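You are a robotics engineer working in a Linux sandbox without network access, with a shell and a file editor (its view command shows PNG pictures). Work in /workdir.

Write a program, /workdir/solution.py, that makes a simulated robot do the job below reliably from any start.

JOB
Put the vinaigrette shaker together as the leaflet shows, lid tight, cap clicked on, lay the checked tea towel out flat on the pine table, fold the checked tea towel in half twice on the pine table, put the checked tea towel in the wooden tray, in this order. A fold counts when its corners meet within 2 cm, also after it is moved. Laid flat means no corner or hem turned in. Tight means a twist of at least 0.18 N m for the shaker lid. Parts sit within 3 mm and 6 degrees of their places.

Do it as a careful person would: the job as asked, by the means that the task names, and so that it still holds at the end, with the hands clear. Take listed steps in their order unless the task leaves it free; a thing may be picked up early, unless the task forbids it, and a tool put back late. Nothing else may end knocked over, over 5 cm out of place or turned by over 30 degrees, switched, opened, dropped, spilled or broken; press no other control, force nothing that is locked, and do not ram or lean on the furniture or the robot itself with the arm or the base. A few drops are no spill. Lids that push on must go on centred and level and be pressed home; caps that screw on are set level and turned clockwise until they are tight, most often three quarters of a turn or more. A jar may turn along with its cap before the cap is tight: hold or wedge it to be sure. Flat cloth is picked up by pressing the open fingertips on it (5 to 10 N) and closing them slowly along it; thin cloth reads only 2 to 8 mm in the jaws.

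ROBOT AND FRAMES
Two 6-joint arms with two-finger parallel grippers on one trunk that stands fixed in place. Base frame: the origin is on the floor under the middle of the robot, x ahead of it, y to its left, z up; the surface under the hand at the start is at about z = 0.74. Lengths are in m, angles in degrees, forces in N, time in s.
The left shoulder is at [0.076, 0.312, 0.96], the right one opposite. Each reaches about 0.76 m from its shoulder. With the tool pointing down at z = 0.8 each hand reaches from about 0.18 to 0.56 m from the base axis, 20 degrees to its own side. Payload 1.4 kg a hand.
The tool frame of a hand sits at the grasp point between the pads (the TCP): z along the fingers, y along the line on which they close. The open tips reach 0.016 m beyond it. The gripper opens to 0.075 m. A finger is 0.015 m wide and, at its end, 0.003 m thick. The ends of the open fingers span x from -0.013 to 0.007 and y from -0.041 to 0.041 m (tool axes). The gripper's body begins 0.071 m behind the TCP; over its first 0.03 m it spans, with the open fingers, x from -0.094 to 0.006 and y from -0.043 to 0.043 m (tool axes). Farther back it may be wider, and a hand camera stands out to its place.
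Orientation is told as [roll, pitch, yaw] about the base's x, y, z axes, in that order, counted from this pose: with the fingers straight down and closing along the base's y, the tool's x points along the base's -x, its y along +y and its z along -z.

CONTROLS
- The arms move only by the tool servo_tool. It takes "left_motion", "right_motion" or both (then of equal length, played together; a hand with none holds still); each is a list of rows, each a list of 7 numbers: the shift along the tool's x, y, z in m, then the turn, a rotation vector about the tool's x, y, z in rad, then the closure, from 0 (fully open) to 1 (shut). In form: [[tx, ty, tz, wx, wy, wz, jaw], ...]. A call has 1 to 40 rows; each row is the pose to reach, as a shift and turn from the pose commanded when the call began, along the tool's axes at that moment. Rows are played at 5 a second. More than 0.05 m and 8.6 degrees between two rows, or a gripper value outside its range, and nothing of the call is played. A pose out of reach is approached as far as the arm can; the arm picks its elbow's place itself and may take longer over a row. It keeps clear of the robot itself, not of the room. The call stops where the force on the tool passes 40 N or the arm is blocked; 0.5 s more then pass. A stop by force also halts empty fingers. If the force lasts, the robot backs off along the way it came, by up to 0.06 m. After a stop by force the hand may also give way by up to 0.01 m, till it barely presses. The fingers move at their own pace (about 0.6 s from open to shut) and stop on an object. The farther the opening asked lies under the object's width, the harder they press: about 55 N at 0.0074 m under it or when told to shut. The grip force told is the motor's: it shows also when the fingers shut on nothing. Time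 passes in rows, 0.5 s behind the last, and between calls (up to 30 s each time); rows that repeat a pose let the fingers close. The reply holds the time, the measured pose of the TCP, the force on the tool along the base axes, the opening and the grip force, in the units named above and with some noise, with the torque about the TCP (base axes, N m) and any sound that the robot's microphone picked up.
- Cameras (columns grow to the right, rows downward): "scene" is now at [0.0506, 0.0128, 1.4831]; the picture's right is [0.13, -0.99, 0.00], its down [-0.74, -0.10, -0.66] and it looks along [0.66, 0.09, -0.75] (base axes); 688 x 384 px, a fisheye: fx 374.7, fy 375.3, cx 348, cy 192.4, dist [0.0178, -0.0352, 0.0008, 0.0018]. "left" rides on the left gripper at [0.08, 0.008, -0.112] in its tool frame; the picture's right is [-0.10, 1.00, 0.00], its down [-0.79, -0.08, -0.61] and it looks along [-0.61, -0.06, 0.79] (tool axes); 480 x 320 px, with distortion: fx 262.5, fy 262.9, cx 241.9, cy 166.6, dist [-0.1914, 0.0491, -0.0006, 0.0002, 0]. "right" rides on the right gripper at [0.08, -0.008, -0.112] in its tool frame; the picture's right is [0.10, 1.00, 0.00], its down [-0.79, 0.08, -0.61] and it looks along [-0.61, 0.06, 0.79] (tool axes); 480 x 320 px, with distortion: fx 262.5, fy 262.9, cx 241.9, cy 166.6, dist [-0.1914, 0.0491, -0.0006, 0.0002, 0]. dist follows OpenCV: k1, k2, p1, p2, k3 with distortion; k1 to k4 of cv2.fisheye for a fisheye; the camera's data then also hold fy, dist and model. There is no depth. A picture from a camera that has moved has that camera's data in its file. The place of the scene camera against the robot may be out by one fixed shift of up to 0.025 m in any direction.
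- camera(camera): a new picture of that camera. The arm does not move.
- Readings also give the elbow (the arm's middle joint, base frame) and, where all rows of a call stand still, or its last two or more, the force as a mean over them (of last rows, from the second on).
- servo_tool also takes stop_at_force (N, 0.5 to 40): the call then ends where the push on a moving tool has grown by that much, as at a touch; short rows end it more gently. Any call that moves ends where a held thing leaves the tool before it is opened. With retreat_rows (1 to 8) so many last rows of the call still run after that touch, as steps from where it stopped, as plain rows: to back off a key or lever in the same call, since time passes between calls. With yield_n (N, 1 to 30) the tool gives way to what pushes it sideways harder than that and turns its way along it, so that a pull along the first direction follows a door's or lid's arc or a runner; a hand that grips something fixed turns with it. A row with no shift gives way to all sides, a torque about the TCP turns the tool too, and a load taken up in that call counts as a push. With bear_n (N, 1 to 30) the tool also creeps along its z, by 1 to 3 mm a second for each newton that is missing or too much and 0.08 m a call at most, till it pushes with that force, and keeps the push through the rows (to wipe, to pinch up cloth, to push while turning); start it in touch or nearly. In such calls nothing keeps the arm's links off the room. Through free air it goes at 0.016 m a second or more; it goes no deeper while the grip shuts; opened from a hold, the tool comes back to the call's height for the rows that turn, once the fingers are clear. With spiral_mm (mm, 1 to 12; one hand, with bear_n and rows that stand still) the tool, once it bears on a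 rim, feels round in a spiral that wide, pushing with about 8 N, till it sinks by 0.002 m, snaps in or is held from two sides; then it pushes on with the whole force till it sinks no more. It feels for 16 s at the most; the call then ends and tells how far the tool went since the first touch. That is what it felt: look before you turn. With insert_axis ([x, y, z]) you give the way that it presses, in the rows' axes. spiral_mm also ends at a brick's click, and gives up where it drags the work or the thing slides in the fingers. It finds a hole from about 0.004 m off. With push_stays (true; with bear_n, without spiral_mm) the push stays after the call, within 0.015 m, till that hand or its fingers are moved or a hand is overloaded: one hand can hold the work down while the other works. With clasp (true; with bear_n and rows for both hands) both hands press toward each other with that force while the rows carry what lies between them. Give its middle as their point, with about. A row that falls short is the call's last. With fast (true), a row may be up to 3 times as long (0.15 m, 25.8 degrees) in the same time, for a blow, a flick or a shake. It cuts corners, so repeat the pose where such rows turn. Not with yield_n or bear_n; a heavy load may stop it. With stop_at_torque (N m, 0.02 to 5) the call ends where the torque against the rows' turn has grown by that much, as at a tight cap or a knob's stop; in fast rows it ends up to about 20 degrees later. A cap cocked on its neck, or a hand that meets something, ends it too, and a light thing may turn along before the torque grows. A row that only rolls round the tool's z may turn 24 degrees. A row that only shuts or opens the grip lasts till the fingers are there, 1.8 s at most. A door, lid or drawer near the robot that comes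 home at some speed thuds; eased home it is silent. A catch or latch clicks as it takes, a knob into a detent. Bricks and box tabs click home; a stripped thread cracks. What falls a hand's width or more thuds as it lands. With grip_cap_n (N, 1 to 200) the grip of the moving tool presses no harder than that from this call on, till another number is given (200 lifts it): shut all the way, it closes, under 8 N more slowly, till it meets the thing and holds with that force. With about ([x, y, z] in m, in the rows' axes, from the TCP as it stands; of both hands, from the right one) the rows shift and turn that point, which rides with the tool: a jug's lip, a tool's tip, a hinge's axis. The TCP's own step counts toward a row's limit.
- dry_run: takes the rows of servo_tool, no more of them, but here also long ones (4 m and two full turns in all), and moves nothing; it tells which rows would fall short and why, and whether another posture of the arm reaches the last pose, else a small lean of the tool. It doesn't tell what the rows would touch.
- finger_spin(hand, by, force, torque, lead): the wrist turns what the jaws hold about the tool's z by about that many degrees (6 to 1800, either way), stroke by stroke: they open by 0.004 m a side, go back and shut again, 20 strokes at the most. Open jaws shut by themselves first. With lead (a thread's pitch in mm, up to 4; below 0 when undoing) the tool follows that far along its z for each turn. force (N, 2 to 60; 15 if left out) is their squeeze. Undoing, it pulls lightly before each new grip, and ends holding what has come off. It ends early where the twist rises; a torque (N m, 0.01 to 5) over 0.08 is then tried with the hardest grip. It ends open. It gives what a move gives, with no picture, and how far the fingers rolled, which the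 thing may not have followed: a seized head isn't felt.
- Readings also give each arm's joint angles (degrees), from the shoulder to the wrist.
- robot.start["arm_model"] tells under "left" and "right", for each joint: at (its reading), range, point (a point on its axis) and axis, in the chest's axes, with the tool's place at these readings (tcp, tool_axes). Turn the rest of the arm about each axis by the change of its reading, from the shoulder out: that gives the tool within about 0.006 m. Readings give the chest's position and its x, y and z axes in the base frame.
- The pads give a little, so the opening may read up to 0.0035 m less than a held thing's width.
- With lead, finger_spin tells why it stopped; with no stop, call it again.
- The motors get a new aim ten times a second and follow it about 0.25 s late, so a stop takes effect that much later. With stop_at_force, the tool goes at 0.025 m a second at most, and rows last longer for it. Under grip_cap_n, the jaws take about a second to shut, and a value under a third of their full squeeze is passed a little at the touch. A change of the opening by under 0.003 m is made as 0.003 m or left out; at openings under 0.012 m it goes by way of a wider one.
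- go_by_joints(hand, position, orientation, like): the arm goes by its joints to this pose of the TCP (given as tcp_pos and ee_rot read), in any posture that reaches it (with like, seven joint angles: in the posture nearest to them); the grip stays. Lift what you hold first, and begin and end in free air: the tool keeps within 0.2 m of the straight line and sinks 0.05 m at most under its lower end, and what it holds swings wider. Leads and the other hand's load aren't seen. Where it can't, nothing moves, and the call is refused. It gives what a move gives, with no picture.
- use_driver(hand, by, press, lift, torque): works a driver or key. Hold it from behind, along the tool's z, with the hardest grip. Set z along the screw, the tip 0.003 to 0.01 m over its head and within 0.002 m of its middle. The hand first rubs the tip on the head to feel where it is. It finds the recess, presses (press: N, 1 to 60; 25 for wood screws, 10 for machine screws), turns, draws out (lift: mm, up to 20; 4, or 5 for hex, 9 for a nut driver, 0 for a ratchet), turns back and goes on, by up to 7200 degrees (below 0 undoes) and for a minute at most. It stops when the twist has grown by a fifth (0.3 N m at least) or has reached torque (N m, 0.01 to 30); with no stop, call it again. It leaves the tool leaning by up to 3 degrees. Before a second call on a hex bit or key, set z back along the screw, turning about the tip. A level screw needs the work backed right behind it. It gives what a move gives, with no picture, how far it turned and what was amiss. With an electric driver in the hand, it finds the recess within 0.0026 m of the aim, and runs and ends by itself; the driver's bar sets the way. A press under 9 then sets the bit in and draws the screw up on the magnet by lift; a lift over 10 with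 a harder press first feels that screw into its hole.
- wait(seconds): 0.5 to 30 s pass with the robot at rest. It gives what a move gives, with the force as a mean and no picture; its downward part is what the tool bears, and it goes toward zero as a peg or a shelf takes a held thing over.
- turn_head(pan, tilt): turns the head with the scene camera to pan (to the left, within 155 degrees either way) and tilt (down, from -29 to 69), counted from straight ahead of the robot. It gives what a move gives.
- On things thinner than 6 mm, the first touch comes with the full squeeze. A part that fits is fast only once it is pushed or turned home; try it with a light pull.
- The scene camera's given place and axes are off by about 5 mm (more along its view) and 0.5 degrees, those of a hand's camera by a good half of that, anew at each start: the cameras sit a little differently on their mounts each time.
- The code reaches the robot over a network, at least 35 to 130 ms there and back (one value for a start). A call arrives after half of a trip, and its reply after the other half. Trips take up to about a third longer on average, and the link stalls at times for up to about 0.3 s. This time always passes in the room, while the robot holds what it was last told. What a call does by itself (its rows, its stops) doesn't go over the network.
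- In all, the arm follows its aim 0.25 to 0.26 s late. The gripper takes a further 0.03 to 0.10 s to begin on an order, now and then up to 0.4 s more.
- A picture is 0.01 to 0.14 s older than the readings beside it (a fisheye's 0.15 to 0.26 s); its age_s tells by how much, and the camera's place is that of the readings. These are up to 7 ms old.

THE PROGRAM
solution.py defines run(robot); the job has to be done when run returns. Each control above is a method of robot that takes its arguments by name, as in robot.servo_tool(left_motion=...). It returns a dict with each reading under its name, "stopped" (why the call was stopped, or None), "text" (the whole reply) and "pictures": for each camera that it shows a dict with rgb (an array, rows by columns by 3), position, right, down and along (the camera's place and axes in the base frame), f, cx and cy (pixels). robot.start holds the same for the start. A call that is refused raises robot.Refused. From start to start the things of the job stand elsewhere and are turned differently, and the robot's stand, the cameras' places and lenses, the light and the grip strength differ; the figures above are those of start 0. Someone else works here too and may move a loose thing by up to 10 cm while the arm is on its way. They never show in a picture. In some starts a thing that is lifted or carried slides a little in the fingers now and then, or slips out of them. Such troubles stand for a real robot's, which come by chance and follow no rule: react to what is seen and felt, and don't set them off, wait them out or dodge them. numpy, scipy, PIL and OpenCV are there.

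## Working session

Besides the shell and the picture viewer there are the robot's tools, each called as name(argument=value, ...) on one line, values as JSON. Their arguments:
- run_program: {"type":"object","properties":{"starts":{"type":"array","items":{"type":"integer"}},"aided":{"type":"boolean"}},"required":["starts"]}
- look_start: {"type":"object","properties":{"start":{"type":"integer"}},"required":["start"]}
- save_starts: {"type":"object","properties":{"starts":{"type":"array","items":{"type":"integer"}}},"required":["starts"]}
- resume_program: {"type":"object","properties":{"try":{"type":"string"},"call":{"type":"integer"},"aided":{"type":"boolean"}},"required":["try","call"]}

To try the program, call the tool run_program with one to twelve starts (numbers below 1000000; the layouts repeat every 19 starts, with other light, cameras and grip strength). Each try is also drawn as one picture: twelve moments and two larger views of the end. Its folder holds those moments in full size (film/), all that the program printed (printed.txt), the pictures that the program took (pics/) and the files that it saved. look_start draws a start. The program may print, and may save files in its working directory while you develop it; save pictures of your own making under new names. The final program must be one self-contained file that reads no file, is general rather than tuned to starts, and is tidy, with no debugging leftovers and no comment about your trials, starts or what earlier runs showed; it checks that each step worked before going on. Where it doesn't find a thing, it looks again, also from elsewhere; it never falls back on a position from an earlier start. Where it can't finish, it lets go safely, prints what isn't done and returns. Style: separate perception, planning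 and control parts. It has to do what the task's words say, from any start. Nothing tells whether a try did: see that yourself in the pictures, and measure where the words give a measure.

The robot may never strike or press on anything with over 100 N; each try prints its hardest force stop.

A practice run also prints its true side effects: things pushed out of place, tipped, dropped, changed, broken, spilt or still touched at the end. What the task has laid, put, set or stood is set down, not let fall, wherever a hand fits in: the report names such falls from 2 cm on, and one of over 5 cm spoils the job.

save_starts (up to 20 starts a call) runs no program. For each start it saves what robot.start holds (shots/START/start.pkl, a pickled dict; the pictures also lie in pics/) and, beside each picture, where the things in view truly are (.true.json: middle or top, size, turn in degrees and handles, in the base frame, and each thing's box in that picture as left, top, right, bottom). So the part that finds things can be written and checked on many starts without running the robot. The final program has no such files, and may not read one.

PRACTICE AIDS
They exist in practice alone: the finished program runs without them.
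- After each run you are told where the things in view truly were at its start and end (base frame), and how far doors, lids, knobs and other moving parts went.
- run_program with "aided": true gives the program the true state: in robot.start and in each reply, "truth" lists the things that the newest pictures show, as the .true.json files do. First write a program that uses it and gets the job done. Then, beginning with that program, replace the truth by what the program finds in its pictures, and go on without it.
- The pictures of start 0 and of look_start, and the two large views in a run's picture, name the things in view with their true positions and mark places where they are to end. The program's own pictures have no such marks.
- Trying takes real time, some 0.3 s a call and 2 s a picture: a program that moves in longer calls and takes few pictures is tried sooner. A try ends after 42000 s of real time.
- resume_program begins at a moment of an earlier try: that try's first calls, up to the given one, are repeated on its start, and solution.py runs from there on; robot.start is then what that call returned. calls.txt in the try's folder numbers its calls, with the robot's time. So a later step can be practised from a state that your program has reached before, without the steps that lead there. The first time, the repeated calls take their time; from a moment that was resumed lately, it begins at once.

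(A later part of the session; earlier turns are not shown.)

run_program(starts=[230,232,233,235,237,238,240,242,244,245,246,248], aided=true)

```text
start 230: the program ran to its end; ended at 2523 s after 1132 calls; force stops 0; side effects: none; picture: runs/140_start230/film.png
truly, at the start (base frame, m): vinaigrette shaker middle [0.562, 0.237, 0.768], turned 83.0 degrees; strainer insert middle [0.364, 0.342, 0.754], turned 13.0 degrees; shaker lid middle [0.264, 0.346, 0.766], turned -23.0 degrees; spout cap middle [0.333, 0.216, 0.755], turned -74.0 degrees; checked tea towel middle [0.435, -0.066, 0.766], its own corners [[0.465, -0.124, 0.741], [0.314, -0.036, 0.741], [0.35, -0.122, 0.741], [0.614, -0.011, 0.741]], 16% lying open; pine table top [0.535, -0.05, 0.74], turned -90.0 degrees; linen tray top [0.325, -0.364, 0.745], turned -98.0 degrees; prep board middle [0.36, 0.299, 0.743], turned -93.0 degrees; wooden tray middle [0.325, -0.364, 0.755], turned -98.0 degrees
truly, at the end (base frame, m): vinaigrette shaker middle [0.336, 0.504, 0.8], turned 93.0 degrees; shaker lid middle [0.336, 0.504, 0.862], turned -114.0 degrees; spout cap middle [0.336, 0.504, 0.878], turned -24.0 degrees; checked tea towel middle [0.494, -0.006, 0.747], its own corners [[0.513, -0.055, 0.741], [0.39, 0.015, 0.746], [0.535, 0.263, 0.756], [0.357, -0.056, 0.744]], 43% lying open; pine table top [0.535, -0.05, 0.74], turned -90.0 degrees; linen tray top [0.325, -0.364, 0.745], turned -98.0 degrees; wooden tray middle [0.325, -0.364, 0.755], turned -98.0 degrees; prep board middle [0.359, 0.355, 0.743], turned -88.0 degrees
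[279] shaker 553 lid[0.336, 0.504, 0.862]t0y-114 cap[0.336, 0.504, 0.878]t0y-24
[280] board [-2, -60] 0
[296] board [-2, -12] -9
[502] flat 1080 [13 1 8 1] [487 353 493 350] [606 599] 0.98 0.753
[516] balance left 5 0.0023
[527] balance right 0 0.0021
[541] checked 1161 [[363 361] [248 250]] 5 -5 near [3 -9] far [1 -6] z [14 1 1 1]
[576] both? 5 0.0025 [1, 15, 55, 64]
[594] over [10 13] [9 -4] [-6 10] drag [-10 8] [[-4 5] [14 9] [17 2]] z [1 5 18 29] max 33
[596] over [10 13] [7 -3] [-7 8] drag [-5 7] [[-5 5] [11 10] [15 3]] z [1 3 17 28] max 32
[605] checked 1282 [[197 195] [251 254]] 16 0 [[-6 6] [9 0] [11 -4]] z [1 5 9 9] max 20
[609] corners [[-6 2] [-12 8] [6 -4] [-5 5] [-12 13]] 24
[609] TROUBLE 1293 the corners of the second fold do not meet ['check_corners', 'judge']
[614] board [-2, -4] -3
[865] flat 1910 [12 4 10 1] [490 352 493 343] [610 594] 0.96 0.755
[876] balance left 2 0.0021
[890] balance right 0 0.0021
[904] checked 1997 [[364 364] [250 249]] 6 -5 near [14 -1] far [4 0] z [12 1 6 5]
[922] TROUBLE not both True
[928] checked 2048 [[367 369] [250 251]] 6 -5 near [16 -1] far [3 2] z [13 1 8 5]
[958] TROUBLE 2098 the arm fell short of its way ['take_end', 'take_corners', 'run_to_corners']
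[970] checked 2117 [[367 144] [251 211]] 57 -9 near [20 -4] far [3 2] z [13 1 16 18]
[971] board [-2, -4] -3
Stopped, as the towel does not come to lie flat. Not done: lay the towel out flat; fold the towel twice; put the towel in the tray; slide the board back to its place.
real 6943 calls 1132

start 232: the program ran to its end; ended at 2625 s after 1157 calls; force stops 0; side effects: none; picture: runs/140_start232/film.png
truly, at the start (base frame, m): vinaigrette shaker middle [0.57, 0.222, 0.767], turned 89.0 degrees; strainer insert middle [0.386, 0.317, 0.754], turned -179.0 degrees; shaker lid middle [0.357, 0.236, 0.766], turned 172.0 degrees; spout cap middle [0.298, 0.166, 0.755], turned 30.0 degrees; checked tea towel middle [0.369, -0.174, 0.766], its own corners [[0.394, -0.236, 0.741], [0.241, -0.13, 0.741], [0.279, -0.227, 0.749], [0.556, -0.156, 0.741]], 17% lying open; pine table top [0.535, -0.1, 0.74], turned -90.0 degrees; linen tray top [0.345, -0.468, 0.745], turned -90.0 degrees; prep board middle [0.355, 0.25, 0.743], turned -90.0 degrees; wooden tray middle [0.345, -0.468, 0.755], turned -90.0 degrees
truly, at the end (base frame, m): vinaigrette shaker middle [0.377, 0.451, 0.8], turned -149.0 degrees; shaker lid middle [0.377, 0.451, 0.862], turned 125.0 degrees; spout cap middle [0.377, 0.451, 0.878], turned 115.0 degrees; checked tea towel middle [0.415, -0.048, 0.744], its own corners [[0.523, -0.295, 0.742], [0.542, 0.173, 0.752], [0.247, 0.189, 0.758], [0.232, -0.279, 0.741]], 87% lying open; pine table top [0.535, -0.1, 0.74], turned -90.0 degrees; linen tray top [0.345, -0.467, 0.745], turned -90.0 degrees; wooden tray middle [0.345, -0.467, 0.755], turned -90.0 degrees; prep board middle [0.355, 0.271, 0.743], turned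 -89.0 degrees
[45] TROUBLE 105 stopped in row 7 (left hand): the held thing left  ['base', 'upright', 'pick']
[162] TROUBLE 344 stopped in row 15 (left hand): the held thing left ['bring', 'carry', 'travel']
[220] TROUBLE 470 stopped in row 6 (left hand): the held thing left  ['bring', 'carry', 'travel']
[398] shaker 822 lid[0.377, 0.451, 0.862]t0y125 cap[0.377, 0.451, 0.878]t0y115
[399] board [1, -33] 0
[415] board [1, -17] 0
[432] board [1, -13] 0
[449] board [1, -13] 0
[449] TROUBLE 906 the board does not slide into place ['move_board']
[575] flat 1207 [9 1 1 14] [486 354 492 353] [606 601] 0.99 0.754
[588] balance left -5 0.0022
[599] balance right 4 0.0022
[613] checked 1292 [[362 362] [249 248]] 5 -7 near [-3 2] far [-7 1] z [16 1 6 11]
[648] both? -6 0.0029 [1, 16, 69, 73]
[667] over [10 13] [20 -2] [-1 2] drag [-22 4] [[-9 -8] [22 -13] [21 -9]] z [1 1 27 34] max 45
[669] over [10 13] [2 -2] [-2 2] drag [-3 4] [[-10 -7] [4 -12] [3 -8]] z [1 2 28 34] max 35
[678] checked 1412 [[175 188] [254 263]] 15 -4 [[-10 -8] [1 -20] [2 -12]] z [1 2 9 19] max 22
[682] corners [[-3 -19] [-16 -5] [-4 -14] [-11 -5] [-13 -3]] 19
[723] shut 0.0036 [[-10 -6] [0 -18] [1 -10]] z [1 2 10 19] max 21
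[731] checked 1515 [[178 183] [255 264]] 17 -94 [[-4 -6] [7 -22] [12 -16]] z [6 6 14 22] max 26
[731] in tray 6
[735] corners [[11 -26] [0 -9] [18 -21]] 21
[735] TROUBLE 1527 the corners have parted on the way into the tray ['check_corners', 'judge']
[740] board [-3, -13] 0
Stopped, as time. Not done: lay the towel out flat; fold the towel twice; put the towel in the tray; slide the board back to its place.
real 6471 calls 1157

start 233: the program ran to its end; ended at 2611 s after 1140 calls; force stops 0; side effects: none; picture: runs/140_start233/film.png
truly, at the start (base frame, m): vinaigrette shaker middle [0.568, 0.199, 0.767], turned 81.0 degrees; strainer insert middle [0.406, 0.342, 0.754], turned -126.0 degrees; shaker lid middle [0.308, 0.396, 0.764], turned -136.0 degrees; spout cap middle [0.326, 0.236, 0.755], turned -21.0 degrees; checked tea towel middle [0.372, -0.029, 0.764], its own corners [[0.402, -0.085, 0.741], [0.246, 0.004, 0.741], [0.295, -0.093, 0.743], [0.57, -0.007, 0.741]], 16% lying open; pine table top [0.535, -0.05, 0.74], turned -90.0 degrees; linen tray top [0.336, -0.437, 0.745], turned -99.0 degrees; prep board middle [0.36, 0.296, 0.743], turned -94.0 degrees
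truly, at the end (base frame, m): vinaigrette shaker middle [0.337, 0.505, 0.8], turned 112.0 degrees; shaker lid middle [0.337, 0.505, 0.862], turned 118.0 degrees; spout cap middle [0.337, 0.505, 0.878], turned 32.0 degrees; checked tea towel middle [0.416, -0.043, 0.745], its own corners [[0.331, -0.154, 0.749], [0.341, -0.162, 0.751], [0.311, -0.157, 0.746], [0.329, -0.16, 0.741]], 27% lying open; pine table top [0.535, -0.05, 0.74], turned -90.0 degrees; linen tray top [0.336, -0.437, 0.745], turned -99.0 degrees; wooden tray middle [0.336, -0.437, 0.755], turned -99.0 degrees; prep board middle [0.359, 0.314, 0.743], turned -92.0 degrees
[265] TROUBLE 531 the cap is no longer where it was ['bring', 'pick', 'grasp']
[332] shaker 658 lid[0.337, 0.505, 0.862]t0y118 cap[0.337, 0.505, 0.878]t0y32
[333] board [1, -28] -1
[349] board [1, -12] -1
[365] board [1, -12] -1
[381] board [1, -8] -1
[586] TROUBLE 1339 a pose is out of the left arm's reach ['lay_out', 'smooth_out', 'work_jaws']
[1024] flat 2363 [2 2 7 1] [487 352 495 355] [610 600] 0.98 0.751
[1036] balance left 3 0.0022
[1051] balance right 0 0.0019
[1065] checked 2455 [[363 368] [248 250]] 6 -6 near [-11 1] far [-13 -5] z [8 6 3 4]
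[1098] both? -3 0.0026 [6, 7, 67, 70]
[1119] over [10 13] [16 1] [-19 10] drag [-17 5] [[-17 5] [25 4] [14 5]] z [1 7 31 33] max 48
[1121] over [10 13] [1 3] [-18 10] drag [-2 3] [[-17 5] [11 6] [1 7]] z [1 7 32 34] max 38
[1130] checked 2577 [[186 194] [252 252]] 9 -4 [[-17 3] [7 -4] [-7 5]] z [1 8 9 9] max 25
[1134] corners [[-21 2] [-22 4] [-9 2] [-1 0] [-21 8]] 21
It may be that the corners of the second fold do not meet.
Stopped, as time. Not done: put the towel in the tray; slide the board back to its place.
real 6516 calls 1140

start 235: the program ran to its end; ended at 2624 s after 1170 calls; force stops 0; side effects: none; picture: runs/140_start235/film.png
truly, at the start (base frame, m): vinaigrette shaker middle [0.412, 0.199, 0.807], turned 68.0 degrees; strainer insert middle [0.397, 0.331, 0.754], turned -109.0 degrees; shaker lid middle [0.308, 0.271, 0.766], turned 86.0 degrees; spout cap middle [0.28, 0.192, 0.753], turned -58.0 degrees; checked tea towel middle [0.34, -0.112, 0.767], its own corners [[0.363, -0.171, 0.741], [0.219, -0.064, 0.741], [0.258, -0.162, 0.745], [0.501, -0.062, 0.741]], 16% lying open; pine table top [0.535, -0.1, 0.74], turned -90.0 degrees; linen tray top [0.331, -0.417, 0.745], turned -102.0 degrees; prep board middle [0.312, 0.282, 0.743], turned -100.0 degrees; wooden tray middle [0.331, -0.417, 0.755], turned -102.0 degrees
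truly, at the end (base frame, m): vinaigrette shaker middle [0.379, 0.449, 0.8], turned 127.0 degrees; shaker lid middle [0.379, 0.449, 0.862], turned 93.0 degrees; spout cap middle [0.379, 0.449, 0.878], turned 56.0 degrees; checked tea towel middle [0.414, -0.032, 0.743], its own corners [[0.581, -0.17, 0.741], [0.568, -0.167, 0.757], [0.22, -0.12, 0.745], [0.229, -0.122, 0.743]], 49% lying open; pine table top [0.535, -0.1, 0.74], turned -90.0 degrees; linen tray top [0.331, -0.417, 0.745], turned -102.0 degrees; wooden tray middle [0.331, -0.417, 0.755], turned -102.0 degrees; prep board middle [0.312, 0.304, 0.743], turned -101.0 degrees
[243] shaker 489 lid[0.379, 0.449, 0.862]t0y93 cap[0.379, 0.449, 0.878]t0y56
[244] board [2, -32] -1
[261] board [2, -8] 2
[386] TROUBLE 826 the towel does not come taut between the hands ['lay_out', 'stretch']
[602] flat 1380 [4 14 3 1] [490 351 498 355] [605 610] 0.98 0.754
[615] balance left -3 0.0022
[631] balance right -6 0.0022
[645] checked 1473 [[362 358] [247 248]] 5 -7 near [-6 0] far [-2 -10] z [5 1 1 8]
[679] both? 6 0.0029 [1, 5, 55, 62]
[699] over [10 13] [9 -6] [-9 12] drag [-6 10] [[-8 7] [18 -1] [20 15]] z [2 7 16 33] max 40
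[701] over [10 13] [6 -4] [-9 11] drag [-5 8] [[-9 7] [15 0] [13 15]] z [1 5 15 30] max 35
[710] checked 1604 [[178 193] [248 242]] 21 -3 [[-8 7] [8 2] [3 5]] z [1 6 3 13] max 17
[714] corners [[-2 2] [-11 10] [5 2] [-1 3] [-10 14]] 19
[758] shut 0.0112 [[-8 6] [8 2] [3 5]] z [1 6 3 13] max 17
[766] checked 1721 [[193 194] [251 247]] 8 -103 [[-6 5] [10 -1] [10 -1]] z [6 11 8 18] max 19
[766] in tray -3
[770] corners [[4 -3] [-3 3] [22 -9]] 29
[770] TROUBLE 1733 the corners have parted on the way into the tray ['check_corners', 'judge']
[775] board [2, -8] 2
[1073] flat 2424 [6 12 5 1] [487 350 495 343] [610 592] 0.97 0.753
[1086] balance left -6 0.0022
[1099] balance right 0 0.0022
[1113] checked 2515 [[360 365] [248 248]] 9 -6 near [-9 -2] far [-13 -1] z [16 1 4 7]
[1152] both? 5 0.0029 [1, 16, 59, 64]
Stopped, as time. Not done: fold the towel twice; put the towel in the tray; slide the board back to its place.
real 7451 calls 1170

start 237: the program ran to its end; ended at 2551 s after 1082 calls; force stops 0; side effects: none; picture: runs/140_start237/film.png
truly, at the start (base frame, m): vinaigrette shaker middle [0.513, 0.185, 0.8], turned -138.0 degrees; strainer insert middle [0.443, 0.354, 0.754], turned 168.0 degrees; shaker lid middle [0.257, 0.418, 0.765], turned -116.0 degrees; spout cap middle [0.306, 0.14, 0.748], turned -28.0 degrees; checked tea towel middle [0.383, -0.037, 0.763], its own corners [[0.408, -0.098, 0.741], [0.269, 0.015, 0.741], [0.307, -0.087, 0.75], [0.577, -0.024, 0.741]], 17% lying open; pine table top [0.535, 0.0, 0.74], turned -90.0 degrees; linen tray top [0.328, -0.369, 0.745], turned -92.0 degrees; prep board middle [0.355, 0.339, 0.743], turned -97.0 degrees; wooden tray middle [0.328, -0.369, 0.755], turned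 -92.0 degrees
truly, at the end (base frame, m): vinaigrette shaker middle [0.308, 0.545, 0.8], turned 19.0 degrees; shaker lid middle [0.308, 0.545, 0.862], turned -122.0 degrees; spout cap middle [0.308, 0.545, 0.878], turned 61.0 degrees; checked tea towel middle [0.394, 0.03, 0.742], its own corners [[0.217, -0.215, 0.747], [0.224, 0.265, 0.752], [0.562, 0.278, 0.745], [0.531, -0.185, 0.758]], 95% lying open; pine table top [0.535, 0.0, 0.74], turned -90.0 degrees; linen tray top [0.328, -0.368, 0.745], turned -92.0 degrees; wooden tray middle [0.328, -0.368, 0.755], turned -92.0 degrees; prep board middle [0.356, 0.375, 0.743], turned -93.0 degrees
[107] TROUBLE 227 the bottle with the strainer is no longer where it ['bring', 'carry']
[278] shaker 563 lid[0.308, 0.545, 0.862]t0y-122 cap[0.308, 0.545, 0.878]t0y61
[279] board [-1, -51] -1
[295] board [-1, -15] -4
[311] board [-1, -15] -4
[327] board [-1, -15] -4
[327] TROUBLE 638 the board does not slide into place ['move_board']
[535] flat 1166 [5 1 15 1] [494 344 492 354] [607 601] 0.99 0.755
[548] balance left 1 0.0022
[562] balance right 0 0.002
[576] checked 1259 [[362 361] [248 250]] 5 -5 near [-4 -2] far [-4 -17] z [9 6 1 3]
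[608] both? 6 0.0029 [4, 10, 48, 57]
[629] over [10 13] [7 1] [-15 10] drag [-4 1] [[-14 8] [13 3] [8 4]] z [1 1 13 26] max 33
[631] over [10 13] [5 3] [-18 11] drag [0 0] [[-15 9] [12 4] [6 5]] z [1 1 12 25] max 32
[640] checked 1387 [[217 200] [251 245]] 14 -6 [[-14 8] [12 2] [4 -1]] z [1 1 3 12] max 26
[640] TROUBLE 1387 the second fold is askew ['checked', 'judge']
[645] board [-1, -15] -4
Stopped, as the towel does not come to lie flat. Not done: lay the towel out flat; fold the towel twice; put the towel in the tray; slide the board back to its place.
real 6951 calls 1082

start 238: the program ran to its end; ended at 1472 s after 669 calls; force stops 0; side effects: none; picture: runs/140_start238/film.png
truly, at the start (base frame, m): vinaigrette shaker middle [0.458, 0.108, 0.8], turned -180.0 degrees; strainer insert middle [0.391, 0.342, 0.752], turned 60.0 degrees; shaker lid middle [0.251, 0.28, 0.766], turned 120.0 degrees; spout cap middle [0.321, 0.061, 0.748], turned -24.0 degrees; checked tea towel middle [0.406, -0.083, 0.765], its own corners [[0.442, -0.136, 0.741], [0.28, -0.06, 0.742], [0.319, -0.151, 0.741], [0.585, -0.033, 0.741]], 16% lying open; linen tray top [0.348, -0.493, 0.745], turned -86.0 degrees; prep board middle [0.355, 0.25, 0.743], turned -90.0 degrees; wooden tray middle [0.348, -0.493, 0.755], turned -86.0 degrees
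truly, at the end (base frame, m): vinaigrette shaker middle [0.378, 0.453, 0.8], turned -51.0 degrees; shaker lid middle [0.378, 0.453, 0.862], turned 163.0 degrees; spout cap middle [0.378, 0.453, 0.878], turned 47.0 degrees; checked tea towel middle [0.35, -0.496, 0.749], its own corners [[0.238, -0.403, 0.746], [0.241, -0.401, 0.753], [0.239, -0.402, 0.753], [0.233, -0.409, 0.752]], 26% lying open; pine table top [0.535, -0.1, 0.74], turned -90.0 degrees; linen tray top [0.348, -0.493, 0.745], turned -86.0 degrees; wooden tray middle [0.348, -0.493, 0.755], turned -86.0 degrees; prep board middle [0.355, 0.256, 0.743], turned -90.0 degrees
[139] TROUBLE 285 the lid catches on the rim ['slip_on']
[314] shaker 625 lid[0.378, 0.453, 0.862]t0y163 cap[0.378, 0.453, 0.878]t0y47
[315] board [-2, -13] 0
[331] board [-2, -13] 0
[347] board [-2, -9] 0
[524] flat 1167 [8 10 12 1] [487 352 495 349] [608 599] 0.98 0.752
[535] balance left -1 0.0021
[548] balance right 2 0.0021
[562] checked 1253 [[360 358] [248 247]] 5 -6 near [4 -1] far [-2 -8] z [8 1 1 2]
[595] both? 4 0.003 [1, 8, 61, 71]
[615] over [10 13] [7 4] [-1 1] drag [-10 0] [[-5 5] [12 7] [17 2]] z [1 16 27 34] max 37
[617] over [10 13] [4 -1] [-9 11] drag [-6 4] [[-8 5] [5 6] [10 1]] z [1 10 26 34] max 34
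[626] checked 1375 [[186 183] [250 252]] 8 0 [[-9 5] [-2 1] [4 -4]] z [1 9 8 8] max 16
[630] corners [[-1 -4] [-14 5] [-3 -2] [-3 2] [-12 12]] 20
[656] shut 0.0039 [[-8 5] [-2 2] [5 -3]] z [1 8 7 7] max 15
[664] checked 1460 [[192 183] [254 250]] 9 -92 [[-2 3] [-1 1] [6 -5]] z [6 13 13 12] max 11
[664] in tray 8
[668] corners [[15 -5] [6 3] [14 -4]] 12
[669] board [-2, 5] 0
The job is done.
real 3205 calls 669

start 240: the program ran to its end; ended at 2610 s after 1179 calls; force stops 0; side effects: none; picture: runs/140_start240/film.png
truly, at the start (base frame, m): vinaigrette shaker middle [0.509, 0.074, 0.767], turned -155.0 degrees; strainer insert middle [0.448, 0.303, 0.754], turned 159.0 degrees; shaker lid middle [0.282, 0.337, 0.766], turned -8.0 degrees; spout cap middle [0.346, 0.157, 0.753], turned 35.0 degrees; checked tea towel middle [0.399, -0.081, 0.766], its own corners [[0.431, -0.139, 0.741], [0.279, -0.05, 0.741], [0.314, -0.144, 0.741], [0.57, -0.023, 0.741]], 16% lying open; pine table top [0.535, -0.1, 0.74], turned -90.0 degrees; linen tray top [0.352, -0.455, 0.745], turned -83.0 degrees; prep board middle [0.36, 0.251, 0.743], turned -91.0 degrees
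truly, at the end (base frame, m): vinaigrette shaker middle [0.373, 0.452, 0.8], turned -175.0 degrees; shaker lid middle [0.373, 0.452, 0.862], turned -95.0 degrees; spout cap middle [0.373, 0.452, 0.878], turned -109.0 degrees; checked tea towel middle [0.42, -0.038, 0.743], its own corners [[0.568, -0.158, 0.747], [0.583, -0.165, 0.749], [0.232, -0.146, 0.744], [0.238, -0.142, 0.743]], 49% lying open; pine table top [0.535, -0.1, 0.74], turned -90.0 degrees; linen tray top [0.352, -0.455, 0.745], turned -83.0 degrees; wooden tray middle [0.352, -0.455, 0.755], turned -83.0 degrees; prep board middle [0.363, 0.301, 0.743], turned -86.0 degrees
[44] TROUBLE 104 stopped in row 7 (left hand): the held thing left  ['base', 'upright', 'pick']
[276] TROUBLE 577 stopped in row 10 (left hand): the held thing left ['bring', 'carry', 'travel']
[334] TROUBLE 704 stopped in row 6 (left hand): the held thing left  ['bring', 'upright', 'put']
[397] shaker 826 lid[0.373, 0.452, 0.862]t0y-95 cap[0.373, 0.452, 0.878]t0y-109
[398] board [1, -58] -2
[414] board [5, -14] -8
[430] board [1, -6] -5
[656] flat 1444 [2 9 1 1] [490 348 494 352] [612 596] 0.99 0.75
[666] balance left -1 0.0022
[680] balance right 0 0.002
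[694] checked 1534 [[366 366] [249 250]] 10 -4 near [-12 -7] far [-15 -12] z [1 6 1 7]
[730] both? -3 0.0028 [1, 6, 57, 66]
[743] TROUBLE 1612 the left hand has no hold on the towel ['take_end', 'pinch_crease', 'pinch']
[753] checked 1635 [[368 369] [249 246]] 11 -6 near [-12 -5] far [-17 -12] z [1 6 1 4]
[789] both? 2 0.003 [1, 6, 56, 65]
[815] TROUBLE 1765 the towel's far end does not lie down flat ['double_over', 'lay_lower_half']
[825] board [1, -6] -5
[1089] flat 2439 [1 9 1 1] [489 353 495 324] [593 601] 0.96 0.756
[1102] balance left 3 0.0022
[1112] balance right 3 0.002
[1126] checked 2520 [[366 351] [248 250]] 12 -3 near [-7 -8] far [15 -6] z [9 8 2 5]
[1160] both? -7 0.0024 [7, 9, 61, 68]
[1172] TROUBLE 2591 the left hand has no hold on the towel ['take_end', 'pinch_crease', 'pinch']
Stopped, as time. Not done: fold the towel twice; put the towel in the tray; slide the board back to its place.
real 6568 calls 1179

start 242: the program ran to its end; ended at 2601 s after 1105 calls; force stops 0; side effects: none; picture: runs/140_start242/film.png
truly, at the start (base frame, m): vinaigrette shaker middle [0.465, 0.147, 0.807], turned 35.0 degrees; strainer insert middle [0.414, 0.263, 0.754], turned -36.0 degrees; shaker lid middle [0.304, 0.223, 0.766], turned -93.0 degrees; spout cap middle [0.31, 0.013, 0.748], turned -18.0 degrees; checked tea towel middle [0.363, -0.129, 0.768], its own corners [[0.392, -0.19, 0.741], [0.242, -0.096, 0.741], [0.293, -0.183, 0.745], [0.542, -0.084, 0.741]], 16% lying open; pine table top [0.535, -0.15, 0.74], turned -90.0 degrees; linen tray top [0.32, -0.508, 0.745], turned -90.0 degrees; prep board middle [0.362, 0.185, 0.743], turned -93.0 degrees; wooden tray middle [0.32, -0.508, 0.755], turned -90.0 degrees
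truly, at the end (base frame, m): vinaigrette shaker middle [0.384, 0.402, 0.8], turned -106.0 degrees; shaker lid middle [0.384, 0.402, 0.862], turned 70.0 degrees; spout cap middle [0.384, 0.402, 0.878], turned 47.0 degrees; checked tea towel middle [0.376, -0.123, 0.743], its own corners [[0.545, -0.373, 0.741], [0.517, 0.11, 0.741], [0.247, 0.122, 0.745], [0.202, -0.352, 0.741]], 86% lying open; pine table top [0.535, -0.15, 0.74], turned -90.0 degrees; linen tray top [0.32, -0.508, 0.745], turned -90.0 degrees; wooden tray middle [0.32, -0.508, 0.755], turned -90.0 degrees; prep board middle [0.364, 0.228, 0.743], turned -89.0 degrees
[45] TROUBLE 106 stopped in row 7 (left hand): the held thing left  ['base', 'pick', 'straight']
[191] TROUBLE 418 stopped in row 7 (left hand): the held thing left  ['straight', 'follow', 'play']
[301] shaker 651 lid[0.384, 0.402, 0.862]t0y70 cap[0.384, 0.402, 0.878]t0y47
[302] board [0, -53] -1
[318] board [0, -13] -4
[335] board [0, -9] -4
[585] flat 1389 [1 12 4 2] [493 353 493 354] [607 607] 0.99 0.752
[599] balance left 1 0.0021
[612] balance right 5 0.0021
[626] checked 1488 [[361 363] [247 250]] 6 -6 near [-4 -9] far [-8 -10] z [4 1 13 14]
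[664] both? -2 0.0024 [1, 4, 52, 58]
[684] over [10 13] [10 -8] [-9 7] drag [-5 4] [[-8 3] [21 7] [12 5]] z [4 6 16 22] max 31
[686] over [10 13] [7 -7] [-9 5] drag [-3 4] [[-7 4] [19 8] [10 6]] z [3 4 15 20] max 29
[695] checked 1620 [[208 199] [250 252]] 12 2 [[-8 4] [13 4] [8 4]] z [3 5 5 6] max 21
[695] TROUBLE 1620 the second fold is askew ['checked', 'judge']
[700] board [0, -9] -4
[715] TROUBLE 1672 the right hand has no hold on the towel ['trail', 'carry', 'check_grips']
[882] TROUBLE 2073 the right hand has no hold on the towel ['take_corners', 'take_corners', 'take_corners']
[927] TROUBLE 2162 the right hand has no hold on the towel ['take_corners', 'take_corners', 'take_corners']
Stopped, as the towel does not come to lie flat. Not done: lay the towel out flat; fold the towel twice; put the towel in the tray; slide the board back to its place.
real 5895 calls 1105

start 244: the program ran to its end; ended at 1401 s after 684 calls; force stops 0; side effects: none; picture: runs/140_start244/film.png
truly, at the start (base frame, m): vinaigrette shaker middle [0.387, -0.028, 0.8], turned 142.0 degrees; strainer insert middle [0.367, 0.234, 0.754], turned -14.0 degrees; shaker lid middle [0.485, 0.213, 0.764], turned -16.0 degrees; spout cap middle [0.331, 0.096, 0.755], turned 177.0 degrees; checked tea towel middle [0.419, -0.219, 0.763], its own corners [[0.443, -0.275, 0.741], [0.299, -0.169, 0.741], [0.334, -0.27, 0.749], [0.61, -0.188, 0.742]], 17% lying open; pine table top [0.535, -0.2, 0.74], turned -90.0 degrees; linen tray top [0.336, -0.552, 0.745], turned -80.0 degrees; prep board middle [0.353, 0.152, 0.743], turned -91.0 degrees; wooden tray middle [0.336, -0.552, 0.755], turned -80.0 degrees
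truly, at the end (base frame, m): vinaigrette shaker middle [0.406, 0.349, 0.8], turned 112.0 degrees; shaker lid middle [0.406, 0.349, 0.862], turned -75.0 degrees; spout cap middle [0.406, 0.349, 0.878], turned -143.0 degrees; checked tea towel middle [0.341, -0.548, 0.748], its own corners [[0.216, -0.469, 0.747], [0.219, -0.476, 0.752], [0.222, -0.472, 0.746], [0.22, -0.464, 0.747]], 26% lying open; pine table top [0.535, -0.2, 0.74], turned -90.0 degrees; linen tray top [0.336, -0.552, 0.745], turned -80.0 degrees; wooden tray middle [0.336, -0.552, 0.755], turned -80.0 degrees; prep board middle [0.358, 0.171, 0.743], turned -92.0 degrees
[44] TROUBLE 105 stopped in row 7 (left hand): the held thing left  ['base', 'pick', 'straight']
[294] shaker 585 lid[0.406, 0.349, 0.862]t0y-75 cap[0.406, 0.349, 0.878]t0y-143
[295] board [-1, -54] -1
[311] board [3, -18] -1
[327] board [3, -14] -1
[343] board [3, -14] -1
[343] TROUBLE 668 the board does not slide into place ['move_board']
[499] flat 1038 [14 1 1 1] [495 356 482 356] [606 603] 0.98 0.755
[512] balance left -3 0.0021
[527] balance right 0 0.0021
[541] checked 1128 [[361 360] [247 250]] 7 -6 near [6 0] far [0 1] z [3 1 1 4]
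[578] both? 6 0.0024 [1, 3, 59, 64]
[599] over [10 13] [3 1] [-1 2] drag [-7 3] [[-11 0] [2 4] [4 7]] z [1 4 26 30] max 31
[608] checked 1254 [[201 194] [255 259]] 13 -5 [[-12 0] [-3 -3] [3 -2]] z [1 3 3 6] max 16
[612] corners [[-13 2] [-15 4] [1 1] [-12 3] [-13 4]] 16
[654] shut 0.0042 [[-12 0] [-3 -3] [6 -1]] z [1 3 3 7] max 19
[663] checked 1362 [[196 185] [257 256]] 16 -86 [[-8 -1] [-3 -6] [4 -3]] z [6 7 7 12] max 13
[663] in tray 2
[667] corners [[-1 -7] [-6 -2] [7 -3]] 13
[668] board [3, 41] -1
[684] board [3, 17] -1
The job is done.
real 2963 calls 684

start 245: the program ran to its end; ended at 2117 s after 997 calls; force stops 0; side effects: none; picture: runs/140_start245/film.png
truly, at the start (base frame, m): vinaigrette shaker middle [0.412, 0.078, 0.767], turned -9.0 degrees; strainer insert middle [0.419, 0.279, 0.754], turned 81.0 degrees; shaker lid middle [0.32, 0.309, 0.766], turned -132.0 degrees; spout cap middle [0.344, 0.199, 0.755], turned 171.0 degrees; checked tea towel middle [0.355, -0.07, 0.765], its own corners [[0.375, -0.129, 0.741], [0.243, -0.02, 0.741], [0.276, -0.127, 0.746], [0.555, -0.071, 0.741]], 18% lying open; pine table top [0.535, -0.1, 0.74], turned -90.0 degrees; linen tray top [0.349, -0.45, 0.745], turned -76.0 degrees; prep board middle [0.355, 0.25, 0.743], turned -90.0 degrees
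truly, at the end (base frame, m): vinaigrette shaker middle [0.379, 0.453, 0.8], turned -170.0 degrees; shaker lid middle [0.379, 0.453, 0.862], turned -142.0 degrees; spout cap middle [0.379, 0.453, 0.878], turned -144.0 degrees; checked tea towel middle [0.363, -0.455, 0.749], its own corners [[0.231, -0.401, 0.762], [0.233, -0.396, 0.75], [0.235, -0.376, 0.752], [0.242, -0.379, 0.746]], 26% lying open; pine table top [0.535, -0.1, 0.74], turned -90.0 degrees; linen tray top [0.349, -0.45, 0.745], turned -76.0 degrees; wooden tray middle [0.349, -0.45, 0.755], turned -76.0 degrees; prep board middle [0.355, 0.271, 0.743], turned -90.0 degrees
[136] TROUBLE 299 stopped in row 6 (left hand): the held thing left  ['bring', 'carry', 'travel']
[320] shaker 665 lid[0.379, 0.453, 0.862]t0y-142 cap[0.379, 0.453, 0.878]t0y-144
[321] board [1, -59] 0
[337] board [5, -11] -9
[353] board [1, -3] -6
[475] flat 1039 [1 3 1 1] [497 355 496 354] [614 606] 0.99 0.752
[487] balance left 1 0.0021
[497] balance right 1 0.0021
[511] checked 1118 [[366 360] [250 248]] 5 0 near [-1 1] far [-3 -2] z [2 1 2 4]
[544] both? 5 0.0025 [1, 2, 55, 64]
[566] over [10 13] [8 2] [-8 8] drag [-9 2] [[-8 4] [8 15] [9 9]] z [1 6 16 25] max 27
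[568] over [10 13] [3 3] [-9 9] drag [-3 0] [[-8 4] [4 15] [5 10]] z [1 5 15 25] max 26
[577] checked 1242 [[203 194] [251 250]] 8 -3 [[-9 4] [3 9] [2 5]] z [1 4 13 16] max 16
[581] corners [[-12 4] [-12 4] [0 5] [-1 1] [-10 9]] 13
[669] TROUBLE 1418 the folded towel does not slide into place ['square_up']
[674] checked 1425 [[198 199] [249 252]] 9 -70 [[-8 3] [3 8] [4 4]] z [1 4 12 14] max 16
[675] board [1, -3] -6
[796] flat 1710 [11 1 4 8] [493 352 497 352] [609 606] 0.98 0.753
[808] balance left 1 0.0021
[823] balance right 8 0.0021
[844] balance right 0 0.0021
[858] checked 1839 [[362 364] [248 250]] 6 -7 near [-3 6] far [-9 0] z [12 1 1 14]
[891] both? -2 0.0025 [1, 12, 67, 69]
[911] over [10 13] [19 3] [-1 1] drag [-20 1] [[-13 1] [18 6] [15 6]] z [1 6 29 32] max 39
[913] over [10 13] [0 4] [-2 2] drag [-1 0] [[-13 0] [2 7] [-1 7]] z [1 7 30 32] max 32
[922] checked 1967 [[184 187] [251 253]] 9 -4 [[-13 -1] [-3 1] [-4 6]] z [1 4 6 19] max 19
[926] corners [[-15 -2] [-17 -1] [-11 1] [-12 3] [-14 5]] 7
[967] shut 0.0088 [[-13 -1] [-4 1] [0 6]] z [1 4 6 18] max 20
[976] checked 2076 [[187 196] [255 256]] 19 -78 [[-4 -6] [15 -12] [19 -15]] z [6 12 10 22] max 29
[976] in tray -1
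[980] corners [[3 -7] [1 -6] [-8 -20]] 16
[981] board [1, 55] -6
[997] board [1, 19] 0
The job is done.
real 5056 calls 997

start 246: the program ran to its end; ended at 2515 s after 1046 calls; force stops 0; side effects: none; picture: runs/140_start246/film.png
truly, at the start (base frame, m): vinaigrette shaker middle [0.419, 0.075, 0.807], turned 136.0 degrees; strainer insert middle [0.47, 0.217, 0.754], turned -52.0 degrees; shaker lid middle [0.308, 0.17, 0.766], turned 96.0 degrees; spout cap middle [0.291, -0.061, 0.748], turned 94.0 degrees; checked tea towel middle [0.359, -0.156, 0.766], its own corners [[0.372, -0.222, 0.741], [0.252, -0.096, 0.741], [0.272, -0.195, 0.744], [0.553, -0.143, 0.742]], 16% lying open; pine table top [0.535, -0.2, 0.74], turned -90.0 degrees; linen tray top [0.344, -0.559, 0.745], turned -75.0 degrees; prep board middle [0.355, 0.15, 0.743], turned -90.0 degrees
truly, at the end (base frame, m): vinaigrette shaker middle [0.405, 0.349, 0.8], turned -139.0 degrees; shaker lid middle [0.405, 0.349, 0.862], turned 76.0 degrees; spout cap middle [0.405, 0.349, 0.878], turned 175.0 degrees; checked tea towel middle [0.452, -0.098, 0.744], its own corners [[0.362, 0.099, 0.753], [0.25, -0.3, 0.746], [0.581, -0.359, 0.755], [0.483, 0.088, 0.743]], 74% lying open; pine table top [0.535, -0.2, 0.74], turned -90.0 degrees; linen tray top [0.344, -0.559, 0.745], turned -75.0 degrees; wooden tray middle [0.344, -0.559, 0.755], turned -75.0 degrees; prep board middle [0.366, 0.208, 0.743], turned -85.0 degrees
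[253] shaker 512 lid[0.405, 0.349, 0.862]t0y76 cap[0.405, 0.349, 0.878]t0y175
[254] board [1, -57] 0
[269] board [17, -5] -9
[285] board [13, -1] -6
[301] board [9, 3] -6
[432] TROUBLE 1006 the left hand has no hold on the towel ['lay_out', 'stretch', 'abreast']
[672] flat 1592 [1 5 4 1] [495 356 494 352] [611 606] 0.99 0.749
[685] balance left -1 0.0022
[700] balance right -2 0.0022
[714] checked 1695 [[362 358] [248 249]] 5 -7 near [-5 2] far [9 -14] z [12 11 5 10]
[748] both? 23 0.0028 [11, 11, 43, 45]
[773] over [10 13] [-2 6] [-1 1] drag [-4 -6] [[0 14] [12 20] [7 23]] z [2 1 13 14] max 27
[782] checked 1833 [[196 206] [249 247]] 22 -9 [[-1 14] [6 23] [0 25]] z [2 1 14 15] max 28
[786] corners [[-4 -1] [-5 0] [-4 0] [-5 3] [-6 5]] 6
[840] shut 0.0036 [[-4 13] [5 25] [6 22]] z [2 1 13 14] max 27
[843] TROUBLE 1958 a pose is out of the right arm's reach ['leave_crease', 'straight', 'follow']
[848] checked 1967 [[200 223] [254 238]] 27 -79 [[-11 9] [11 11] [21 0]] z [7 6 16 20] max 37
[849] board [9, 3] -6
Stopped, as the towel does not come to lie flat. Not done: lay the towel out flat; fold the towel twice; put the towel in the tray; slide the board back to its place.
real 6823 calls 1046

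start 248: the program ran to its end; ended at 2522 s after 1158 calls; force stops 0; side effects: none; picture: runs/140_start248/film.png
truly, at the start (base frame, m): vinaigrette shaker middle [0.393, 0.081, 0.8], turned 98.0 degrees; strainer insert middle [0.446, 0.343, 0.754], turned -79.0 degrees; shaker lid middle [0.354, 0.296, 0.766], turned 171.0 degrees; spout cap middle [0.211, 0.14, 0.748], turned 157.0 degrees; checked tea towel middle [0.355, -0.118, 0.766], its own corners [[0.364, -0.182, 0.741], [0.237, -0.065, 0.741], [0.257, -0.157, 0.745], [0.544, -0.13, 0.741]], 17% lying open; pine table top [0.535, -0.1, 0.74], turned -90.0 degrees; linen tray top [0.325, -0.437, 0.745], turned -100.0 degrees; prep board middle [0.402, 0.265, 0.743], turned -97.0 degrees; wooden tray middle [0.325, -0.437, 0.755], turned -100.0 degrees
truly, at the end (base frame, m): vinaigrette shaker middle [0.377, 0.455, 0.8], turned 172.0 degrees; shaker lid middle [0.377, 0.455, 0.862], turned 141.0 degrees; spout cap middle [0.377, 0.455, 0.878], turned 107.0 degrees; checked tea towel middle [0.4, -0.01, 0.743], its own corners [[0.206, -0.242, 0.748], [0.247, 0.225, 0.749], [0.588, 0.232, 0.745], [0.551, -0.254, 0.757]], 94% lying open; pine table top [0.535, -0.1, 0.74], turned -90.0 degrees; linen tray top [0.325, -0.437, 0.745], turned -100.0 degrees; wooden tray middle [0.325, -0.437, 0.755], turned -100.0 degrees; prep board middle [0.406, 0.299, 0.743], turned -93.0 degrees
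[110] TROUBLE 220 the lid is no longer where it was ['bring', 'pick', 'grasp']
[287] shaker 560 lid[0.377, 0.455, 0.862]t0y141 cap[0.377, 0.455, 0.878]t0y107
[288] board [-1, -42] -1
[304] board [3, -10] -7
[470] flat 996 [3 13 5 5] [496 354 495 356] [609 610] 0.98 0.753
[483] balance left 0 0.0021
[498] balance right 0 0.0021
[512] checked 1093 [[362 362] [250 249]] 3 -4 near [-50 -43] far [-6 -7] z [9 1 2 1]
[548] both? -4 0.002 [1, 8, 42, 57]
[568] over [10 13] [24 -9] [-1 1] drag [-30 7] [[-18 -3] [64 12] [15 3]] z [1 4 6 13] max 83
[570] over [10 13] [19 -9] [-3 2] drag [-25 6] [[-18 -2] [60 11] [11 2]] z [1 4 5 14] max 79
[577] over [23 8] [25 -8] [-2 2] drag [-32 6] [[-14 -9] [68 7] [20 -3]] z [1 4 4 14] max 84
[579] over [23 8] [23 -9] [-1 1] drag [-27 6] [[-14 -9] [65 7] [17 -3]] z [1 4 4 14] max 81
[586] over [39 2] [19 -5] [-1 1] drag [-27 3] [[-15 -5] [61 13] [12 2]] z [1 3 3 14] max 78
[588] over [39 2] [13 -4] [-2 2] drag [-19 3] [[-15 -6] [56 14] [7 3]] z [1 3 3 14] max 74
[597] checked 1274 [[182 200] [249 242]] 16 -5 [[-14 -8] [52 21] [4 4]] z [1 3 3 12] max 73
[601] corners [[-19 -6] [-20 -5] [4 1] [-15 -4] [-18 -2]] 25
[601] TROUBLE 1284 the corners of the second fold do not meet ['check_corners', 'judge']
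[606] board [3, -10] -7
[682] TROUBLE 1464 the right hand has no hold on the towel ['trail', 'carry', 'check_grips']
[726] TROUBLE 1538 the right hand has no hold on the towel ['take_corners', 'take_corners', 'take_corners']
[889] flat 1908 [3 22 5 1] [480 337 485 350] [613 570] 0.95 0.762
[900] balance left -2 0.0021
[915] balance right -1 0.0021
[929] checked 1997 [[363 372] [245 251]] 8 -7 near [-42 -38] far [-23 8] z [23 4 2 12]
[968] both? -3 0.0025 [4, 23, 53, 68]
[979] TROUBLE 2074 the left hand has no hold on the towel ['take_end', 'pinch_crease', 'pinch']
[991] checked 2107 [[264 130] [210 131]] 83 11 near [-23 27] far [24 -6] z [1 5 32 38]
[992] board [3, -10] -7
Stopped, as the towel does not come to lie flat. Not done: lay the towel out flat; fold the towel twice; put the towel in the tray; slide the board back to its place.
real 6655 calls 1158
```

```bash
cd /workdir/dev; cat > a11.py <<'E'
import re,glob,sys,numpy as np
norm=np.linalg.norm
rows=[]; g=0
def cs(l): return np.array([float(x) for x in re.findall(r'-?\d+',l.split(' ',2)[2])[:12]]).reshape(4,3)/1000
for d in sorted(f for p in sys.argv[1:] for f in glob.glob(f'/workdir/runs/{p}_*')):
    out=[]
    for l in open(d+'/trace.txt'):
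        w=l.split()
        if len(w)<3: continue
        if w[1]=='pass': kind=w[3][0]; g+=1; out.append(' '+kind+('A' if w[2]=='1' else 'B')); k=0
        elif w[1]=='shown': kind='1'; g+=1; out.append(' S'); k=0
        elif w[1]=='laid': out.append(f'<{float(w[4])*100:.0f}>')
        elif w[1]=='patted': out.append('p')
        elif w[1]=='flat': out.append('FLAT')
        elif w[1]=='landed' and 'tuck' in w:
            v=[float(x) for x in w[w.index('tuck')+1:]]; rows.append([g,k,kind=='1']+v); k+=1; out.append(f'{v[0]:.0f},')
    print(d[-3:],''.join(out))
R=np.array(rows); np.save('/tmp/manner.npy',R)
for side in (-1,1):
    S=R[R[:,4]==side]; ok=S[:,3]<(5 if side<0 else 14); t=np.clip(S[:,3],0,60); print('side',side,len(S),ok.mean().round(2))
    for j,name in enumerate('lower flare lean pull pace run'.split(),5):
        if j<S.shape[1]: print('  ',name,*[f'{v}: {ok[S[:,j]==v].mean():.2f} {t[S[:,j]==v].mean():.0f} ({(S[:,j]==v).sum()}) |' for v in np.unique(S[:,j])])
    print('   k',*[f'{v}: {ok[S[:,1]==v].mean():.2f} |' for v in np.unique(S[:,1])])
    prev=np.r_[False,ok[:-1]]; m=S[:,1]>0; print('   after ok',ok[m&prev].mean(),(m&prev).sum(),'after bad',ok[m&~prev].mean())
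E
python3 a11.py 140
```

```text
230 <16> S<47> S1,0,-1,1,1,1,0,<95> aA6,4,6,<96>pp<98>FLAT<26> S<17> S<18> S<54> S S5,<93>pp<96>FLAT<49> S<29> S<42> S<43>
232 <17> S2,2,2,2,1,1000,2,<98>pp<99>FLAT<26> S<34> S S47,64,58,50,63,<78> bA28,28,42,28,28,<84> bB30,40,35,35,40,<94> bA14,<96>pp<98>pp<98> S31,40,
233 <16> S11,2,3,20,3,19,12,13,14,3,<94><99>pp<99>pp<97> aA12,10,13,<97><98><97>pp<98>pp<99> bB13,14,1000,9,10,<90> aA7,<91> S S S<27> S3,<75> S<33> S3,<96>pp<98>FLAT
235 <16> S2,1,2,1,2,3,3,<92> aA<34> S S91,80,97,94,72,58,97,97,<73> S2,<96>pp<98>FLAT<26> S<16> S<25> S<42> S2,<92> aA4,<94>pp<97>FLAT
237 <17> S2,20,30,2,1,2,2,<94> aA4,4,4,<91> aB2,<97>pp<99>FLAT<26> S<16> S<24> S S S<36> S S S<41> S S S<34> S27,27,26,25,21,<64> S6,5,5,6,5,<95>
238 <16> S2,1,3,2,2,3,32,2,<92> aA4,5,4,<98>pp<98>FLAT
240 <16> S<54> S42,32,90,2,12,32,12,28,39,38,2,<80> aA12,10,10,<97>pp<99>FLAT<25> S S28,3,<92> aB1000,1000,1000,1000,7,<92> aA3,<91> aB5,8,1000,8,0,<95><95><95>pp<96>FLAT
242 <16> S27,26,17,14,32,14,33,15,14,14,9,11,<95>pp<99>pp<99> aA30,6,6,<98><99><99>pp<99>FLAT<26><15> S<58> S<52> S<50><50><50> S<54> S S S<45> S S S2,<86>
244 <17> S<38> S S2,2,3,<98>pp<98>FLAT
245 <18> S1,2,1,0,1,2,2,<97>pp<99>FLAT<27> S<49> aB2,<97>pp<98>FLAT
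246 <16> S0,25,25,1,25,25,26,26,25,10,0,<88> aA<18> S S S<37> S3,<92> aB7,8,3,<91> aA4,2,1,<98>pp<99>FLAT<26> S<27> S S43,71,33,35,52,<73> bA46,80,43,36,38,<74>
248 <17> S1,1,1,0,0,1,1,<92> aA16,14,14,<98>pp<98>FLAT<26> S<29><15><15> S<46> S-1,<94>pp<95>FLAT<26> S<36> S32,29,31,29,27,<93>pp<94>
side -1 143 0.46
   lower 0.0: 0.41 16 (63) | 0.025: 0.50 13 (80) |
   flare -35.0: 0.44 15 (52) | 0.0: 0.54 16 (35) | 30.0: 0.43 12 (56) |
   lean -25.0: 0.60 12 (42) | 0.0: 0.36 18 (45) | 25.0: 0.45 13 (56) |
   pull 0.5: 0.43 16 (49) | 3.0: 0.41 15 (46) | 6.0: 0.54 12 (48) |
   pace 0.012: 0.41 16 (51) | 0.028: 0.34 19 (41) | 0.045: 0.61 9 (51) |
   run 0.0: 0.39 16 (89) | 0.05: 0.57 12 (54) |
   k 0.0: 0.59 | 1.0: 0.35 | 2.0: 0.42 | 3.0: 0.50 | 4.0: 0.50 | 5.0: 0.55 | 6.0: 0.55 | 7.0: 0.20 | 8.0: 0.00 | 9.0: 0.25 | 10.0: 0.67 | 11.0: 0.00 |
   after ok 0.8222222222222222 45 after bad 0.17391304347826086
side 1 62 0.45
   lower 0.0: 0.47 27 (36) | 0.025: 0.42 25 (26) |
   flare -35.0: 0.39 31 (28) | 0.0: 0.33 29 (15) | 30.0: 0.63 17 (19) |
   lean -25.0: 0.33 30 (15) | 0.0: 0.56 18 (16) | 25.0: 0.45 29 (31) |
   pull 0.5: 0.50 27 (16) | 3.0: 0.39 27 (23) | 6.0: 0.48 25 (23) |
   pace 0.012: 0.27 31 (15) | 0.028: 0.43 24 (23) | 0.045: 0.58 25 (24) |
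   run 0.0: 0.45 23 (33) | 0.05: 0.45 30 (29) |
   k 0.0: 0.55 | 1.0: 0.60 | 2.0: 0.57 | 3.0: 0.00 | 4.0: 0.00 | 5.0: 0.00 | 6.0: 0.00 | 7.0: 0.00 |
   after ok 1.0 15 after bad 0.07407407407407407
```

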